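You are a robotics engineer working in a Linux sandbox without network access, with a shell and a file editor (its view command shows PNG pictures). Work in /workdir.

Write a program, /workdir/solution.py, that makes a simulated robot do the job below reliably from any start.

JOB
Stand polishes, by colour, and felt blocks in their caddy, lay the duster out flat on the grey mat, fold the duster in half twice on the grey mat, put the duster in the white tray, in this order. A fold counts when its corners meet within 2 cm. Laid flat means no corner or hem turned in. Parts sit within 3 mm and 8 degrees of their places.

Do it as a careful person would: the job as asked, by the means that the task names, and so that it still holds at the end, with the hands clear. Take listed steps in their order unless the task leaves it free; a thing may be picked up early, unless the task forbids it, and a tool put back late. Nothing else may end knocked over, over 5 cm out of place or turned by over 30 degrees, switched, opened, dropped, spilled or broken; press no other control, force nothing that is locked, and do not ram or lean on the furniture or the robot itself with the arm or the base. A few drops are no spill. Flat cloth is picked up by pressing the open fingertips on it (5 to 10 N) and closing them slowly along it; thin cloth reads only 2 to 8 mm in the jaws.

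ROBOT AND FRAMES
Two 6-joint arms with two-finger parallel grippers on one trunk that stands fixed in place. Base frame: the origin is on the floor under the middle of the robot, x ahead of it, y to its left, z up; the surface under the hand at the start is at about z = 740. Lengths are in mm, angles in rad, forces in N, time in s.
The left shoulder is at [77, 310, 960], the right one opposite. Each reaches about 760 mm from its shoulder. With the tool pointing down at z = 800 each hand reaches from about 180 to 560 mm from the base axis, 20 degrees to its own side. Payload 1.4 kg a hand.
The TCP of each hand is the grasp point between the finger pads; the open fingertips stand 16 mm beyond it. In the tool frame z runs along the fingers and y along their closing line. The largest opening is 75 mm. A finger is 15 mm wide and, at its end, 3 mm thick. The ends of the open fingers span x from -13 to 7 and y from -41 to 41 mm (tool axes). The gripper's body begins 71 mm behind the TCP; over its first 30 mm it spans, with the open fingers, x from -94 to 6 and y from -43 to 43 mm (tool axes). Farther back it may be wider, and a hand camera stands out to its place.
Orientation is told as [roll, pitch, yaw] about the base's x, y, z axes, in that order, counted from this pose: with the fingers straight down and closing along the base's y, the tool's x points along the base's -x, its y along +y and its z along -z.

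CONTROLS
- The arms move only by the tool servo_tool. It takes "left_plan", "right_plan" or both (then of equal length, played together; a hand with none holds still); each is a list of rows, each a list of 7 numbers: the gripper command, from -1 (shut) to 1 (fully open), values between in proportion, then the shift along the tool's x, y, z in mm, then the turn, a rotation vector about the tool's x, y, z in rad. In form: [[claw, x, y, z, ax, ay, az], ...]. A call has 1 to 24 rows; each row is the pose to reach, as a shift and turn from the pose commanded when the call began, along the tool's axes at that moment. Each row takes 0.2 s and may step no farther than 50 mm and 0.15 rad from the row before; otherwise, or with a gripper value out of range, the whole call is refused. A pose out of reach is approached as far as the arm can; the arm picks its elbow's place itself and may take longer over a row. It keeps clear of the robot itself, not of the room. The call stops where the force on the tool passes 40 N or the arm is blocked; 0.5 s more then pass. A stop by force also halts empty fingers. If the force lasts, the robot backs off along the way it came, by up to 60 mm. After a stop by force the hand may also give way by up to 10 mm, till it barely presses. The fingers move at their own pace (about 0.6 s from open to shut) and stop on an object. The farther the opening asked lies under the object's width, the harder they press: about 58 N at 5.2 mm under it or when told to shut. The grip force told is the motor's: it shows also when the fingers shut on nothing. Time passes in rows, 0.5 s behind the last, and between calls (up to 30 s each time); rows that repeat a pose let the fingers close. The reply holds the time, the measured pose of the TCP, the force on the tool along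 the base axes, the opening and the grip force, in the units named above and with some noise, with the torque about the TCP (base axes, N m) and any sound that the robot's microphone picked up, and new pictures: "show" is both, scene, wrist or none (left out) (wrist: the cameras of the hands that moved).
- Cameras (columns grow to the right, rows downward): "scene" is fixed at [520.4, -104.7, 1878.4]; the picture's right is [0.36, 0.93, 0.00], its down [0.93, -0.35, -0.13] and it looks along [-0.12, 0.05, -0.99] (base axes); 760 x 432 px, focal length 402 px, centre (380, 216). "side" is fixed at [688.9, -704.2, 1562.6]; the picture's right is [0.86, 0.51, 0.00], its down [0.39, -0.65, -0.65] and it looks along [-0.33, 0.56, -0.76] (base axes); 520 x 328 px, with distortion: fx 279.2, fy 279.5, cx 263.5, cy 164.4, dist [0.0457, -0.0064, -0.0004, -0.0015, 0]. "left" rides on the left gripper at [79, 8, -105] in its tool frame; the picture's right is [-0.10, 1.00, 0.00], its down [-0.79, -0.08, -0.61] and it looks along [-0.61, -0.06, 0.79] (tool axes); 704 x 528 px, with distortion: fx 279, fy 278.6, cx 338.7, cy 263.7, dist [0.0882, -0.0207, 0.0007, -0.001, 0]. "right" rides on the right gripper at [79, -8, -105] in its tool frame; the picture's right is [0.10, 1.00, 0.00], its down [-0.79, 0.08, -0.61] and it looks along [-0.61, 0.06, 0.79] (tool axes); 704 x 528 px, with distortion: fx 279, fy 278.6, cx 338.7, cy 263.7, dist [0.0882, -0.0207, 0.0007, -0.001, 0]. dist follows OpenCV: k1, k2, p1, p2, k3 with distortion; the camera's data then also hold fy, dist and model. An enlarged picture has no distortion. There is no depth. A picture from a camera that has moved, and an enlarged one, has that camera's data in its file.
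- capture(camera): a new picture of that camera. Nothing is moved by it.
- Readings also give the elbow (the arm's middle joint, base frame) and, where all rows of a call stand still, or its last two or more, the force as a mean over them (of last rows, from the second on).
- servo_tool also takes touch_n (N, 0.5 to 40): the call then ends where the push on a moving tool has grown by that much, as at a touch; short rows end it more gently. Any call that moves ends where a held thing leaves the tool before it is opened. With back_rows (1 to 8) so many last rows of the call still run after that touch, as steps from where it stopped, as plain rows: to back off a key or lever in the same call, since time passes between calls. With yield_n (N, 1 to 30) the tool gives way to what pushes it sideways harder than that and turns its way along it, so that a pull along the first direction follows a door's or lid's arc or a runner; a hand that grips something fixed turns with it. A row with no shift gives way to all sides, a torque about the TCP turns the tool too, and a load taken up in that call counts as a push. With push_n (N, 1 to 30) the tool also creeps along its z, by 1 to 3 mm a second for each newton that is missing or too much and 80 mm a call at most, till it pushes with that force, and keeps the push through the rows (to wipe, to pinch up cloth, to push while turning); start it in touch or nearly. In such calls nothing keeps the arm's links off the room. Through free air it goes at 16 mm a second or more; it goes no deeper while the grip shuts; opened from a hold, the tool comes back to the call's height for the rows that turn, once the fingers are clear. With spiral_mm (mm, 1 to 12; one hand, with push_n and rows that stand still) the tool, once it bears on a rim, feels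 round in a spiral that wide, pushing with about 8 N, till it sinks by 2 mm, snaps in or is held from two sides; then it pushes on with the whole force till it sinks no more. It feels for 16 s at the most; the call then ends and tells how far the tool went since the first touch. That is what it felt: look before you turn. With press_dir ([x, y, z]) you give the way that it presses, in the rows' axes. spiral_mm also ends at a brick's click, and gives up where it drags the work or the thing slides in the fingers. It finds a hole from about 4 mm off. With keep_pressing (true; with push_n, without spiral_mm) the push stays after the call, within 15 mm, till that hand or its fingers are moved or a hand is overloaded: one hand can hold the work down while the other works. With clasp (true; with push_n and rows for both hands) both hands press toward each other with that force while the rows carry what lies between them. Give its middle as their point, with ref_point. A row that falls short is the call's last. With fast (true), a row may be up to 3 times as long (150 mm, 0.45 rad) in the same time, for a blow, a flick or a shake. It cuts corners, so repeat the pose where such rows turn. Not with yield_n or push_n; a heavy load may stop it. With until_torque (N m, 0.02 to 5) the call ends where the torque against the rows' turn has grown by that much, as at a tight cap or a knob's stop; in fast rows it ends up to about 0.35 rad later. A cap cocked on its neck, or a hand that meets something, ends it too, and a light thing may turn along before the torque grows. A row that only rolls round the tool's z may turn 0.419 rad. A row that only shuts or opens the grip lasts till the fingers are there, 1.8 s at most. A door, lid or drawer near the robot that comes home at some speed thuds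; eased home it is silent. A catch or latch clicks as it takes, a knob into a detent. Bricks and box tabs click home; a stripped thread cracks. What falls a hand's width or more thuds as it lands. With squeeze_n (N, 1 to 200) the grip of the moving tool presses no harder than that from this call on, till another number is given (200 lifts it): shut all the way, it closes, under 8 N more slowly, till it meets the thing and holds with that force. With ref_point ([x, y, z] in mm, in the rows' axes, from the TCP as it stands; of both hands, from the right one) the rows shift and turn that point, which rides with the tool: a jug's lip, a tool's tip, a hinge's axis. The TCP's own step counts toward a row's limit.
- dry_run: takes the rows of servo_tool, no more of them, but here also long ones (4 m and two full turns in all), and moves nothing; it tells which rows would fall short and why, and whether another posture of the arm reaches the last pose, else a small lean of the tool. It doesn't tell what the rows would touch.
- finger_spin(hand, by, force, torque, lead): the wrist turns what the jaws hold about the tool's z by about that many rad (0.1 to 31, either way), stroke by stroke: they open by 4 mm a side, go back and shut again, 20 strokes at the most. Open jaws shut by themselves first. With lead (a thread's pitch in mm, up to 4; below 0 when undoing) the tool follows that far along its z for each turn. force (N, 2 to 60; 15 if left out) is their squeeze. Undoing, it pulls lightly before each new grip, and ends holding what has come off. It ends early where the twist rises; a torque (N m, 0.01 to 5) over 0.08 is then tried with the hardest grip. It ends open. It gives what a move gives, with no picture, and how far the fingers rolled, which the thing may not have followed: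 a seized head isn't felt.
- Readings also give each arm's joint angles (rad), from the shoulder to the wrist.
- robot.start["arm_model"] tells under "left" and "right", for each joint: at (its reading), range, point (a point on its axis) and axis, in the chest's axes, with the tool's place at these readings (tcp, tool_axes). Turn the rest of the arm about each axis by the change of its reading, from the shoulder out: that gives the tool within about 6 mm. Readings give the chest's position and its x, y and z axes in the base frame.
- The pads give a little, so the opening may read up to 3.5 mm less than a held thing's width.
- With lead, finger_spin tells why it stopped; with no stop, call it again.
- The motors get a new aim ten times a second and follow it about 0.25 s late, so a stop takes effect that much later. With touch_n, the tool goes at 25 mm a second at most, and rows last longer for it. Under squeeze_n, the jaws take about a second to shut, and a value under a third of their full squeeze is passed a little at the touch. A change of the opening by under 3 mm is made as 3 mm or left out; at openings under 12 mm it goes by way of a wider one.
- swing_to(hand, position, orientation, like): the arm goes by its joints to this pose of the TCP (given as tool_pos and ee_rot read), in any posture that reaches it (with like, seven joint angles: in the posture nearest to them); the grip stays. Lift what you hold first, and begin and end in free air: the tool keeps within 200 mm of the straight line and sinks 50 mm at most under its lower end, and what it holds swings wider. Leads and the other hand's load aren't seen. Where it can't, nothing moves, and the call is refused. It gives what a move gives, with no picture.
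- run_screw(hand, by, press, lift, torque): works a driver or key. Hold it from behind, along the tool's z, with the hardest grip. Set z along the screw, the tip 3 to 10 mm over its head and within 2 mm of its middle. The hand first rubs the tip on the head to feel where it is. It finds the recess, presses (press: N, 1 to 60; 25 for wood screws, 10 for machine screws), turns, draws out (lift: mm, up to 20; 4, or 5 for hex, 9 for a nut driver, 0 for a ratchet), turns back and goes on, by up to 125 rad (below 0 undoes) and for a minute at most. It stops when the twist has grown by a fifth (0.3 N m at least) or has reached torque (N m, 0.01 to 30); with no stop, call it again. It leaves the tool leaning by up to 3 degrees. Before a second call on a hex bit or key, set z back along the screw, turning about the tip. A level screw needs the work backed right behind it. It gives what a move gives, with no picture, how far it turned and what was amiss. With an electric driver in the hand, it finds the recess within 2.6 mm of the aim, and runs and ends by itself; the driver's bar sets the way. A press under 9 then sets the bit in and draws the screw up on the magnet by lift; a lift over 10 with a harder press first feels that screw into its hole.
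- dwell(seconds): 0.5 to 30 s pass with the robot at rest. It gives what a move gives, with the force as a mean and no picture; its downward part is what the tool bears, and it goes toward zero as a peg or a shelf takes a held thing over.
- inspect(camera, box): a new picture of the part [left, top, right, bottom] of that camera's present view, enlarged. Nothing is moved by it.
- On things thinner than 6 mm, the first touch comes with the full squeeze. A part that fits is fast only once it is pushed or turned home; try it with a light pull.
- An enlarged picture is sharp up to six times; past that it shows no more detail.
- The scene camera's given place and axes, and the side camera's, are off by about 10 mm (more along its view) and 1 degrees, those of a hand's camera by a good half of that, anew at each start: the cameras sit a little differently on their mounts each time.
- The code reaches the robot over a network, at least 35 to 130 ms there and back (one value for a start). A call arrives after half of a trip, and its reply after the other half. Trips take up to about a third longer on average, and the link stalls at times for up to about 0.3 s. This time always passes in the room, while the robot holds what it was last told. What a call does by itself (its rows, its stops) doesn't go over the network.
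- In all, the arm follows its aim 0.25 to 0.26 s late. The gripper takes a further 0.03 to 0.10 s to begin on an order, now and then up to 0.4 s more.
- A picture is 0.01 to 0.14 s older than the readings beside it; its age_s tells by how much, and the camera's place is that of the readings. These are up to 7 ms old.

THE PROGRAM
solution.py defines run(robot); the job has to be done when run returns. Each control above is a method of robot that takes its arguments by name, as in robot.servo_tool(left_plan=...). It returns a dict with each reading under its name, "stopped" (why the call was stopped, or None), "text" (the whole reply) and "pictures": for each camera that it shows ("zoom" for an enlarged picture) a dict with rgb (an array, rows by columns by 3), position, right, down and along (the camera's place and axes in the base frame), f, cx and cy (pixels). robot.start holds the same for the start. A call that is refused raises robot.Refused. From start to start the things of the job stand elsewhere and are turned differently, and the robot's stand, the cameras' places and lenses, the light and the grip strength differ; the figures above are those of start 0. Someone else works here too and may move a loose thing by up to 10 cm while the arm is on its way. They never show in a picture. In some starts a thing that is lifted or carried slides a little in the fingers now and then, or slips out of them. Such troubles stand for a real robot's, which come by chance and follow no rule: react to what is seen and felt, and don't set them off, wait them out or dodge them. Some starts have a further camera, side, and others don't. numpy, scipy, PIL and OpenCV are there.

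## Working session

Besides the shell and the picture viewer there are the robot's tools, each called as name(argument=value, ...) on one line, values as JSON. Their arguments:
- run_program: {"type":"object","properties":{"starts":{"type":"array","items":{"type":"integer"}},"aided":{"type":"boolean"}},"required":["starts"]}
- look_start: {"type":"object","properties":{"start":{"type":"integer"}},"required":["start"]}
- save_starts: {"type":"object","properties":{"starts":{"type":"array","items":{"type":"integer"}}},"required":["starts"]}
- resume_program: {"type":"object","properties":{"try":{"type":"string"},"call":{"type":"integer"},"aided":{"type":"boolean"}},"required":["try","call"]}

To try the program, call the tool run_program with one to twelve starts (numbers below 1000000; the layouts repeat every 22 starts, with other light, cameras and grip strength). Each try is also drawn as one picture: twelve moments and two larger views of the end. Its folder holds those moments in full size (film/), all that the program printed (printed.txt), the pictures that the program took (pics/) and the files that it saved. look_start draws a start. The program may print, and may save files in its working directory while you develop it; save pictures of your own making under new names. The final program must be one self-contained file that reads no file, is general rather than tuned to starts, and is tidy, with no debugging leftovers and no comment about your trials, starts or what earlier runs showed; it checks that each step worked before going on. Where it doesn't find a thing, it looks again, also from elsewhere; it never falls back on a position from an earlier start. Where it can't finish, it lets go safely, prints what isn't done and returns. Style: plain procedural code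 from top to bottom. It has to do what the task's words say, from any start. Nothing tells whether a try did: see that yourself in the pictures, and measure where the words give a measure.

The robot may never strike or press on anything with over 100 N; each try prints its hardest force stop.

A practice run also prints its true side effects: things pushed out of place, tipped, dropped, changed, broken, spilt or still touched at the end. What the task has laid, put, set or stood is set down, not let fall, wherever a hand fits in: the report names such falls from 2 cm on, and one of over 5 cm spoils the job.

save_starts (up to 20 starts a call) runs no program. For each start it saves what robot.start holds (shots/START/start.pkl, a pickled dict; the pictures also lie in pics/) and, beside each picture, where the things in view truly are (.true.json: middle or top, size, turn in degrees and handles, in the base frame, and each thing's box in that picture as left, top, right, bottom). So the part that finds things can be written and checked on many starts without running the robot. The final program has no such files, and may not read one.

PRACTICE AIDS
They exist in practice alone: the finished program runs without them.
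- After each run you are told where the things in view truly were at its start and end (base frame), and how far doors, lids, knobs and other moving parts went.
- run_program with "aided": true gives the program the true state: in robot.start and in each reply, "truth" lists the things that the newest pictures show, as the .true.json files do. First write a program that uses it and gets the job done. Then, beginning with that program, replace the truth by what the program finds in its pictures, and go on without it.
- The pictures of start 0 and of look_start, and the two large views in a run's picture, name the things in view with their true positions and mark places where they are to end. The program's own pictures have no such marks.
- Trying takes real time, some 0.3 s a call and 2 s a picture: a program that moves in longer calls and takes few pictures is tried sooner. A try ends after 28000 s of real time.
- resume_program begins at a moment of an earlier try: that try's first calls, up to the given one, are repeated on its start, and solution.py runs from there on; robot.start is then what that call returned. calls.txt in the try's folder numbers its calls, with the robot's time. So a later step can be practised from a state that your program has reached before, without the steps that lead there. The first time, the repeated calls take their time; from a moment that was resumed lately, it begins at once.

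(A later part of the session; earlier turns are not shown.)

View /workdir/out/a.png

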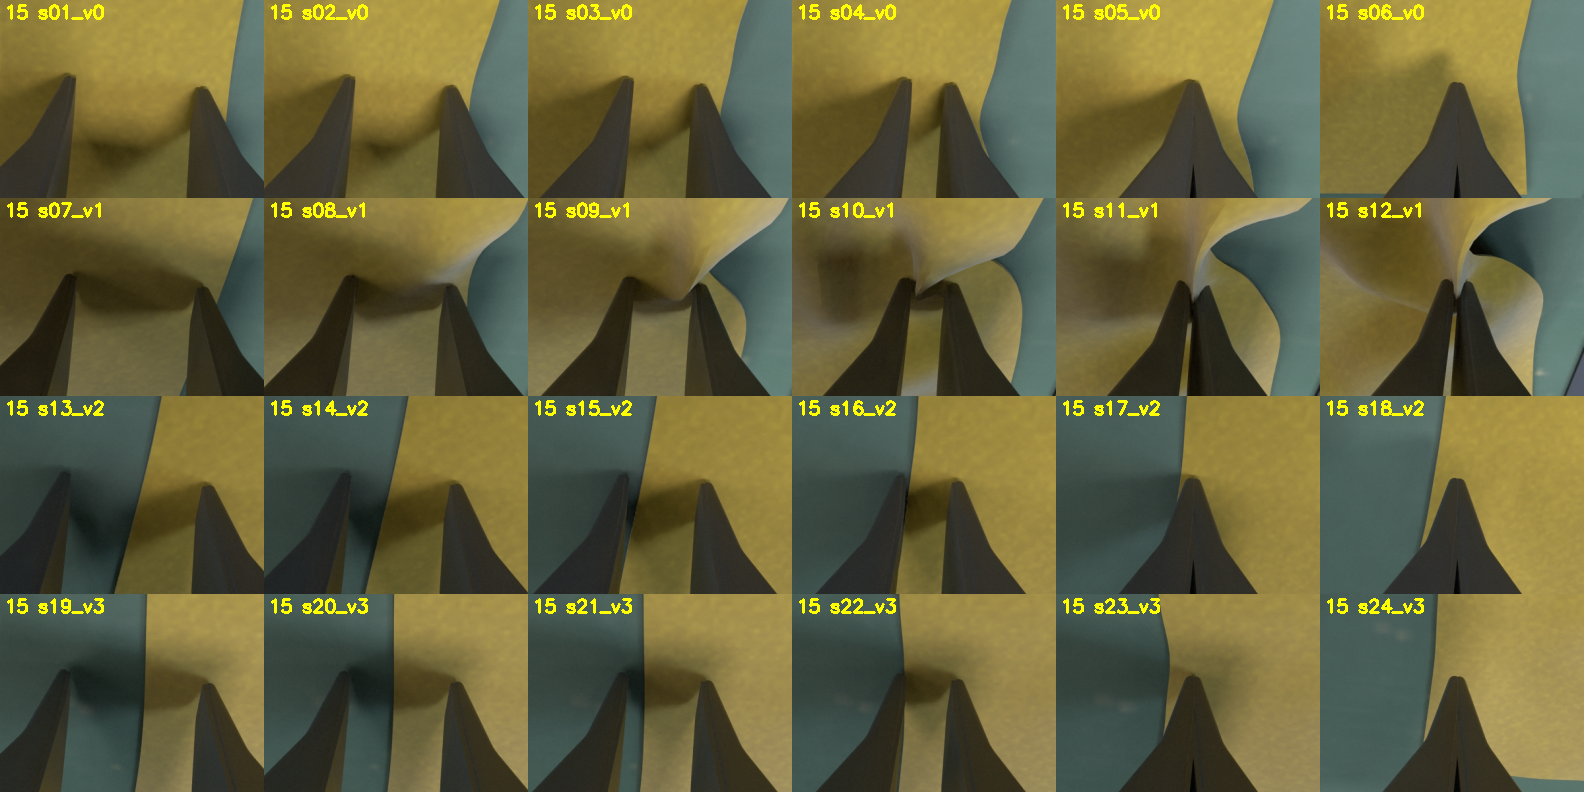

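```bash
cd /workdir; ls; ls dev dev/src runs | head -100; cat dev/src/00_head.py dev/src/10_geometry.py dev/src/20_arm.py
```

```text
dev
out
pics
runs
shots
solution.py
start0
dev:
__pycache__
build.py
calfit.py
core.py
devutil.py
exp.py
fr.py
kin.py
last.sh
matfit.py
mont.py
snaps.py
src

dev/src:
00_head.py
10_geometry.py
20_arm.py
30_motion.py
35_touch.py
40_camera.py
50_calibration.py
70_duster_vision.py

runs:
003_start3
004_start11
004_start15
004_start4
005_start0
005_start17
005_start3
006_start15
007_start15
008_start15
009_start14
009_start15
009_start9
010_start15
"""Stand the polishes and felt blocks in their caddy, lay the duster out on the
mat, fold it twice and put it in the tray.

All places are kept in a frame tied to the grey mat. The scene camera and both
arms are first calibrated against the mat's edges and grid; every later step is
aimed from fresh pictures and checked in pictures afterwards.
"""
import itertools
import re

import cv2
import numpy as np
from scipy.ndimage import gaussian_filter, map_coordinates
from scipy.optimize import least_squares
from scipy.spatial.transform import Rotation

HANDS = ("left", "right")
SIDE = {"left": 1, "right": -1}
BENCH_Z = 740.0
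MAT_Z = 742.0
MAT_HALF = 190.0
GRID_PITCH = 40.0
FULL_OPENING = 75.0
TIP_REACH = 16.0
UP = np.array([0.0, 0.0, 1.0])
SMALL_STEP = np.array([12.0, 12.0, 12.0, 0.05, 0.05, 0.05])

STATE = {}
ARMS = {}


class Unfinished(Exception):
    """A step of the job could not be done."""


# Outlines of the hand in its tool frame, with a margin; a finger's y counts from its pad.
FINGER_HULL = [(x, y, z) for z, xs, ys in ((19, (-8, 8), (-3, 6)), (-72, (-42, 12), (-3, 32))) for x in xs for y in ys]
PALM_HULL = list(itertools.product((-60, 10), (-62, 62), (-66, -100)))


# ---------------------------------------------------------------- geometry

def unit(v):
    return np.asarray(v, float) / np.linalg.norm(v)


def rot(vector):
    return cv2.Rodrigues(np.asarray(vector, float))[0]


def rot_vector(matrix):
    return Rotation.from_matrix(matrix).as_rotvec()


def pose(matrix=np.eye(3), place=(0, 0, 0)):
    out = np.eye(4)
    out[:3, :3], out[:3, 3] = matrix, place
    return out


def inverse(frame):
    return pose(frame[:3, :3].T, -frame[:3, :3].T @ frame[:3, 3])


def apply(frame, points):
    return np.asarray(points, float) @ frame[:3, :3].T + frame[:3, 3]


def shifted(frame, shift):
    return pose(frame[:3, :3], frame[:3, 3] + shift)


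def nudged(frame, step):
    """The frame shifted by step[:3] and turned about its origin by step[3:]."""
    return pose(rot(step[3:]) @ frame[:3, :3], frame[:3, 3] + step[:3])


def gap(start, end):
    """The step that nudges one frame into another."""
    return np.r_[end[:3, 3] - start[:3, 3], rot_vector(end[:3, :3] @ start[:3, :3].T)]


def blend(start, end, share):
    return nudged(start, gap(start, end) * share)


def wrapped(angle, period=2 * np.pi):
    return (angle + period / 2) % period - period / 2


def heading(v):
    return np.arctan2(v[1], v[0])


def direction(angle):
    return np.array([np.cos(angle), np.sin(angle)])


def at(xy, z):
    return np.array([xy[0], xy[1], z], float)


def flat_pose(xy, z, yaw):
    return pose(rot(UP * yaw), at(xy, z))


def tool_pose(place, yaw=0.0, tilt=0.0, roll=0.0):
    """Fingers down, closing across the heading yaw, their tips swung ahead by tilt."""
    turn = rot(UP * yaw) @ rot([0, -tilt, 0]) @ rot([roll, 0, 0])
    return pose(turn @ np.diag([-1.0, 1.0, -1.0]), place)


def yaw_of(tool):
    return heading(tool[:3, 1]) - np.pi / 2


def squared_up(matrix):
    u, _, v = np.linalg.svd(matrix)
    return u @ v


# ---------------------------------------------------------------- arm model

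JOINTS = [0, 1, 3, 4, 5, 6]
# Expected size of each error of an arm: joint zeros, sag under the arm's own
# weight, place and lean of its foot, and place and turn of the tool on it.
ERROR_SCALE = np.r_[[0.04] * 6, 0.001, 0.004, 0.006, [20.0] * 3, [0.012] * 3, [3.0] * 3, [0.012] * 3]


def set_up_arm(hand):
    start = STATE["reply"]
    model = start["arm_model"][hand]
    chest = pose(squared_up(np.array(start["chest axes"]).T), start["chest position"])
    arm = ARMS[hand] = {
        "zero": np.array(model["at"])[JOINTS],
        "range": np.array(model["range"])[JOINTS],
        "points": apply(chest, np.array(model["point"])[JOINTS]),
        "axes": np.array([chest[:3, :3] @ unit(model["axis"][j]) for j in JOINTS]),
        "tool": chest @ pose(squared_up(np.array(model["tool_axes"]).T), model["tcp"]),
        "errors": np.zeros(len(ERROR_SCALE)),
        "sightings": [],
        "opening": FULL_OPENING,
    }
    arm["command"] = read_pose(hand)
    arm["told_mount"] = inverse(arm["command"]) @ camera_pose(start["pictures"][hand])
    arm["mount"] = arm["told_mount"]


def chain(hand, q):
    """Tool pose, joint points and joint axes of the ideal arm."""
    arm = ARMS[hand]
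    turn, shift = np.eye(3), np.zeros(3)
    points, axes = np.empty((6, 3)), np.empty((6, 3))
    for j, angle in enumerate(q - arm["zero"]):
        points[j], axes[j] = turn @ arm["points"][j] + shift, turn @ arm["axes"][j]
        turn = turn @ rot(arm["axes"][j] * angle)
        shift = points[j] - turn @ arm["points"][j]
    return pose(turn, shift) @ arm["tool"], points, axes


def weight_torques(hand, q):
    """Rough torques (N m) of the arm's own weight on its three pitch joints."""
    tool, points, axes = chain(hand, q)
    middles = np.array([points[1:3].mean(0), points[2:4].mean(0), apply(tool, [-45, 0, -135])])
    moments = [np.cross(middles[j - 1:] - points[j], -UP * 0.00981) @ axes[j] for j in (1, 2, 3)]
    return np.array([m @ np.array([1.4, 1.0, 1.5])[j:] for j, m in enumerate(moments)])


def true_pose(hand, q, errors=None, torques=None):
    """Where the tool really is when the joints read q."""
    e = ARMS[hand]["errors"] if errors is None else errors
    torques = weight_torques(hand, q) if torques is None else torques
    tool = chain(hand, q + e[:6] + np.r_[0, e[6:9] * torques, 0, 0])[0]
    foot = pose(place=ARMS[hand]["points"][0])
    return nudged(foot, e[9:15]) @ inverse(foot) @ tool @ pose(rot(e[18:21]), e[15:18])


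def ideal_joints(hand, goal, q):
    """Joint angles of the ideal arm for a pose, and whether they reach it."""
    low, high = ARMS[hand]["range"].T
    last = np.inf
    for _ in range(30):
        tool, points, axes = chain(hand, q)
        miss = gap(tool, goal) * [1, 1, 1, 200, 200, 200]
        size = np.linalg.norm(miss)
        if size < 0.05 or abs(last - size) < 0.002 * size:
            break
        last = size
        jacobian = np.vstack([np.cross(axes, tool[:3, 3] - points).T, 200 * axes.T])
        step = np.linalg.solve(jacobian.T @ jacobian + 16 * np.eye(6), jacobian.T @ miss)
        q = np.clip(q + step * min(1, 0.5 / np.abs(step).max()), low, high)
    return q, size < 0.3


def first_guess(hand, goal):
    arm = ARMS[hand]
    bearing = heading(apply(goal, [-45, 0, -160]) - arm["points"][0])
    home = heading(arm["points"][3] - arm["points"][0])
    swivel = arm["zero"][0] + (bearing - home) * arm["axes"][0, 2]
    twist = np.clip(wrapped(yaw_of(goal) - bearing) * arm["axes"][5, 2], -1.9, 1.9)
    return np.array([swivel, 0.7, 1.6, 0.7, np.pi / 2, twist])


def joints_for(hand, goal, q=None):
    """Joint readings that truly put the tool at goal, and whether it is in reach."""
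    q, reached = ideal_joints(hand, goal, first_guess(hand, goal) if q is None else q)
    for _ in range(3):
        aim = chain(hand, q)[0] @ inverse(true_pose(hand, q)) @ goal
        q, reached = ideal_joints(hand, aim, q)
    return q, reached


def joint_margin(hand, q):
    """Distance (rad) to the nearest joint stop or to the stretched elbow."""
    low, high = ARMS[hand]["range"].T
    return min((q - low).min(), (high - q).min(), q[2] - 0.42)


def read_joints(hand):
    reply = STATE["reply"]
    q = np.array(reply[hand + "_joint angles"])[JOINTS]
    tool = chain(hand, q)[0]
    place = 0.3 * tool[:3, 3] + 0.7 * np.array(reply[hand + "_tool_pos"])
    return ideal_joints(hand, pose(tool[:3, :3], place), q)[0]


def read_pose(hand):
    return chain(hand, read_joints(hand))[0]


def where(hand):
    return true_pose(hand, read_joints(hand))


def width(hand):
    return STATE["reply"][hand + "_gripper_width"]
```

```bash
cd /workdir; cat dev/src/30_motion.py dev/src/35_touch.py dev/src/40_camera.py
```

```text
# ---------------------------------------------------------------- motion

def play(aims, openings=None, **options):
    """Send rows of reading-frame poses, 24 to a call; tell why they stopped, if so.

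    A stop only because a held thing shifted or left is passed over: what the
    fingers hold is judged from their opening and from pictures.
    """
    count, first = len(next(iter(aims.values()))), 0
    while first < count:
        plans, last = {}, min(first + 24, count) - 1
        for hand, frames in aims.items():
            arm = ARMS[hand]
            jaws = openings[hand] if openings else [arm["opening"]] * count
            steps = [inverse(arm["command"]) @ frame for frame in frames[first:last + 1]]
            plans[hand + "_plan"] = [
                [float(np.clip(2 * jaw / FULL_OPENING - 1, -1, 1)), *step[:3, 3].tolist(),
                 *rot_vector(step[:3, :3]).tolist()] for jaw, step in zip(jaws[first:], steps)]
        reply = STATE["reply"] = STATE["robot"].servo_tool(**plans, **options)
        stop = reply["stopped"]
        row = re.search(r"row (\d+)", stop or "")
        last = min(last, first + int(row.group(1)) - 1) if row else last
        for hand, frames in aims.items():
            fell_short = re.search(hand + r" hand out of reach.*row %d\b" % (last - first + 1), reply["text"])
            ARMS[hand]["command"] = read_pose(hand) if stop or fell_short else frames[last]
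            if openings:
                ARMS[hand]["opening"] = openings[hand][last]
        if stop and "left the tool" not in stop:
            return stop
        if stop:
            follow({hand: [frames[last]] for hand, frames in aims.items()})
        first = last + 1
    return None


def rows_between(start, end, speed):
    step = gap(start, end)
    return max(np.linalg.norm(step[:3]) / speed, np.linalg.norm(step[3:]) / (0.045 + speed * 0.002))


def follow(paths, speed=30.0, **options):
    """Run through reading-frame poses at about speed mm a row, easing in and out."""
    paths = {hand: [ARMS[hand]["command"], *frames] for hand, frames in paths.items()}
    legs = np.max([[rows_between(a, b, speed) for a, b in zip(frames, frames[1:])]
                   for frames in paths.values()], axis=0) + 1e-6
    marks = np.r_[0, np.cumsum(legs)]
    rows = int(np.ceil(marks[-1] + 1.4))
    pace = np.minimum(1, np.minimum(np.arange(rows) + 1, rows - np.arange(rows)) / 2.5)
    places = np.interp(np.cumsum(pace) / pace.sum() * marks[-1], marks, np.arange(len(marks)))
    spots = [(min(int(p), len(legs) - 1), p - min(int(p), len(legs) - 1)) for p in places]
    return play({hand: [blend(frames[i], frames[i + 1], share) for i, share in spots]
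                 for hand, frames in paths.items()}, **options)


def reading_for(hand, goal):
    """The pose to command so that the tool truly comes to goal."""
    q = joints_for(hand, goal)[0]
    return chain(hand, q)[0] @ inverse(true_pose(hand, q)) @ goal


def move(paths, speed=30.0, **options):
    """Move one hand or both in straight lines through true poses."""
    return follow({hand: [reading_for(hand, goal) for goal in goals]
                   for hand, goals in paths.items()}, speed, **options)


def travel(goals, speed=40.0):
    """Move through free air by the joints, never lower than the lower end."""
    paths = {}
    for hand, goal in goals.items():
        start, end = read_joints(hand), joints_for(hand, goal)[0]
        frames = [chain(hand, start + (end - start) * share)[0] for share in np.linspace(0, 1, 9)]
        floor = min(frames[0][2, 3], frames[-1][2, 3])
        paths[hand] = [shifted(frame, UP * max(0, floor - frame[2, 3])) for frame in frames[1:]]
    return follow(paths, speed)


def settle(aims, within=0.8, tries=5):
    """Work against the joints' friction until the readings meet the aims."""
    for _ in range(tries):
        misses = {hand: gap(read_pose(hand), aim) for hand, aim in aims.items()}
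        misses = {hand: miss for hand, miss in misses.items()
                  if np.linalg.norm(miss * [1, 1, 0.6, 60, 60, 60]) > within}
        if not misses or play({hand: [nudged(ARMS[hand]["command"], np.clip(miss, -SMALL_STEP, SMALL_STEP))]
                               for hand, miss in misses.items()}):
            return


def set_jaws(openings, rows=1, **options):
    """Bring the fingers to these openings over so many rows, the tools at rest."""
    ramps = {hand: [*np.linspace(ARMS[hand]["opening"], opening, rows + 1)[1:], opening]
             for hand, opening in openings.items()}
    return play({hand: [ARMS[hand]["command"]] * (rows + 1) for hand in openings}, ramps, **options)


def park(*hands):
    """Draw hands back over the robot's plate, out of the scene camera's way."""
    rises = {hand: where(hand) for hand in hands if where(hand)[2, 3] < 925}
    if rises:
        travel({hand: raised(hand, tool, 935) for hand, tool in rises.items()})
    travel({hand: tool_pose([235, SIDE[hand] * 445, 985], SIDE[hand] * 0.3) for hand in hands})


def raised(hand, tool, height):
    """The pose straight above, drawn toward the shoulder as far as reach demands."""
    inward = at(unit(ARMS[hand]["points"][0, :2] - tool[:2, 3]), 0)
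    for back in range(0, 200, 15):
        goal = shifted(tool, UP * (height - tool[2, 3]) + inward * back)
        q, reached = joints_for(hand, goal)
        if reached and joint_margin(hand, q) > 0.02:
            break
    return goal


JOINT_STIFFNESS = np.array([75.0, 75.0, 80.0, 10.0, 10.0, 10.0])


def tip_point(tilt):
    """The lowest point of the fingertips, in the tool frame."""
    return np.array([7 * np.clip(tilt / 0.1, -1, 1), 0, TIP_REACH])


def tip_pose(place, yaw, tilt):
    """The tool pose that puts the lowest point of the fingertips at a place."""
    tool = tool_pose([0, 0, 0], yaw, tilt)
    return shifted(tool, place - apply(tool, tip_point(tilt)))


def pressing(hand, goal, force):
    """The pose to command so that the soft arm, resting at goal, presses down with a force."""
    q = joints_for(hand, goal)[0]
    tool, points, axes = chain(hand, q)
    torques = np.cross(axes, apply(tool, [0, 0, TIP_REACH]) - points) @ (-UP * force / 1000)
    return chain(hand, q + torques / JOINT_STIFFNESS)[0]


# ---------------------------------------------------------------- pictures

def camera_pose(picture):
    axes = np.array([picture["right"], picture["down"], picture["along"]]).T
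    return pose(squared_up(axes), picture["position"])


def project(view, points, camera=None):
    """Pixels of points in a view."""
    camera = view["pose"] if camera is None else camera
    local = (np.asarray(points, float) - camera[:3, 3]) @ camera[:3, :3]
    depth = np.maximum(local[..., 2], 1e-3)
    x, y = local[..., 0] / depth, local[..., 1] / depth
    if view.get("dist") is not None:
        k1, k2, p1, p2, k3 = view["dist"]
        r = np.minimum(x * x + y * y, 3.0)
        gain = 1 + r * (k1 + r * (k2 + r * k3))
        x, y = (x * gain + 2 * p1 * x * y + p2 * (r + 2 * x * x),
                y * gain + p1 * (r + 2 * y * y) + 2 * p2 * x * y)
    pixels = np.stack([view["cx"] + view["f"] * x, view["cy"] + view.get("fy", view["f"]) * y], -1)
    return np.clip(pixels, -1e4, 1e4)


def inside(view, pixels, margin=3):
    rows, columns = view["rgb"].shape[:2]
    return ((pixels >= margin) & (pixels < [columns - 1 - margin, rows - 1 - margin])).all(-1)


def sample(image, pixels):
    return map_coordinates(image, [pixels[..., 1], pixels[..., 0]], order=1, mode="nearest")


def log_colours(view, blur=0.7):
    return np.log(gaussian_filter(view["rgb"].astype(np.float32), (blur, blur, 0)) + 4)


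def greenness(logs):
    return logs[..., 1] - 0.3 * logs[..., 0] - 0.7 * logs[..., 2]


def plan_grid(low, high, z, step):
    """Points of a level rectangle; rows run along x, columns along y."""
    x, y = np.meshgrid(np.arange(low[0], high[0], step), np.arange(low[1], high[1], step), indexing="ij")
    return np.stack([x, y, np.full_like(x, z, dtype=float)], -1)


def from_above(view, image, points):
    """A view's image redrawn on a grid of points, and where the view holds them."""
    pixels = project(view, points).astype(np.float32)
    plan = cv2.remap(image, pixels[..., 0], pixels[..., 1], cv2.INTER_LINEAR, borderMode=cv2.BORDER_REPLICATE)
    return plan, inside(view, pixels, 1)


def scene_view(low=None, high=None, top=MAT_Z):
    """A picture from the scene camera, enlarged to a rectangle of the bench if one is given."""
    if low is None:
        picture = STATE["robot"].capture(camera="scene")["pictures"]["scene"]
    else:
        whole = STATE["scene"]
        pixels = project(whole, list(itertools.product((low[0], high[0]), (low[1], high[1]), (BENCH_Z, top))))
        size = np.array(whole["rgb"].shape[1::-1])
        first = np.clip(np.floor(pixels.min(0)), 0, size - 24)
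        last = np.clip(np.ceil(pixels.max(0)), first + 24, size)
        picture = STATE["robot"].inspect(camera="scene", box=[int(v) for v in (*first, *last)])["pictures"]["zoom"]
    return dict(picture, pose=STATE["scene"]["pose"])


def hand_view(hand):
    """A picture from a hand's camera, with the camera's calibrated pose."""
    picture = STATE["robot"].capture(camera=hand)["pictures"][hand]
    q = read_joints(hand)
    return dict(picture, pose=true_pose(hand, q) @ ARMS[hand]["mount"], joints=q, hand=hand)


def clear_of_gripper(view, pixels):
    """Which pixels of a view lie in the picture and off the hand's own outline."""
    free = inside(view, pixels, 5)
    if "hand" in view:
        half = width(view["hand"]) / 2
        mask = np.zeros(view["rgb"].shape[:2], np.uint8)
        fingers = [[(x, s * (half + y), z) for x, y, z in FINGER_HULL] for s in (1, -1)]
        for hull in [*fingers, PALM_HULL]:
            outline = project(view, hull, ARMS[view["hand"]]["mount"])
            cv2.fillConvexPoly(mask, cv2.convexHull(np.round(outline).astype(np.int32)), 1)
        mask[int(project(view, PALM_HULL, ARMS[view["hand"]]["mount"])[:, 1].max()):] = 1
        free[free] = mask[pixels[free][:, 1].astype(int), pixels[free][:, 0].astype(int)] == 0
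    return free


def find_edges(view, image, points, along, toward, reach, ridge=False):
    """Seek, across each piece of a projected line, the strongest rise (or ridge).

    A rise counts in the direction toward. Returns the points that could be
    sought, the pixels found, the normals in the picture and the strengths.
    """
    pixels = project(view, points)
    keep = clear_of_gripper(view, pixels)
    points, pixels = points[keep], pixels[keep]
    tangent = project(view, points + along[keep]) - pixels
    tangent /= np.linalg.norm(tangent, axis=1, keepdims=True) + 1e-9
    normal = np.c_[-tangent[:, 1], tangent[:, 0]]
    normal *= np.sign((normal * (project(view, points + toward[keep]) - pixels)).sum(1))[:, None]
    offsets = np.arange(-reach - 2.5, reach + 2.6, 0.5)
    line = pixels[:, None] + offsets[None, :, None] * normal[:, None]
    profile = np.mean([sample(image, line + k * tangent[:, None]) for k in (-2.5, -1.2, 0, 1.2, 2.5)], axis=0)
    if ridge:
        before, after = profile[:, :-10], profile[:, 10:]
        response = profile[:, 5:-5] - 0.5 * np.maximum(before, after) - 0.25 * (before + after)
    else:
        response = profile[:, 8:-2] - profile[:, 2:-8]
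    best = response[:, 1:-1].argmax(1) + 1
    a, b, c = (response[np.arange(len(best)), best + k] for k in (-1, 0, 1))
    offset = offsets[5:-5][best] + 0.25 * np.clip((a - c) / np.minimum(a - 2 * b + c, -1e-9), -1, 1)
    return points, pixels + offset[:, None] * normal, normal, b


def robust_fit(residuals, start, prior, scale):
    """Gauss-Newton fit of a step vector; prior is its expected size about zero."""
    step = np.array(start, float)
    for _ in range(4):
        miss = residuals(step)
        nudges = np.diag(prior * 1e-3)
        jacobian = np.stack([(residuals(step + n) - miss) / n.sum() for n in nudges], 1)
        weights = 1 / (scale * (1 + (miss / scale) ** 2)) ** 2
        hessian = jacobian.T @ (jacobian * weights[:, None]) + np.diag(prior ** -2.0)
        step -= np.linalg.solve(hessian, jacobian.T @ (weights * miss) + step / prior ** 2)
    return step, residuals(step), hessian


def fit_camera(view, seek, stages, prior):
    """Refit a view's pose to lines of known place; gives the misses and the fit's firmness."""
    start, step = view["pose"], np.zeros(6)
    for reach, scale in stages:
        points, found, normals = seek(reach)
        step, miss, hessian = robust_fit(
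            lambda s: ((project(view, points, nudged(start, s)) - found) * normals).sum(1), step, prior, scale)
        view["pose"] = nudged(start, step)
    return miss, hessian


def strong(findings):
    """Join results of find_edges, each with its least strength."""
    kept = [[part[found[3] > least] for part in found[:3]] for found, least in findings]
    return [np.concatenate(parts) for parts in zip(*kept)]
```

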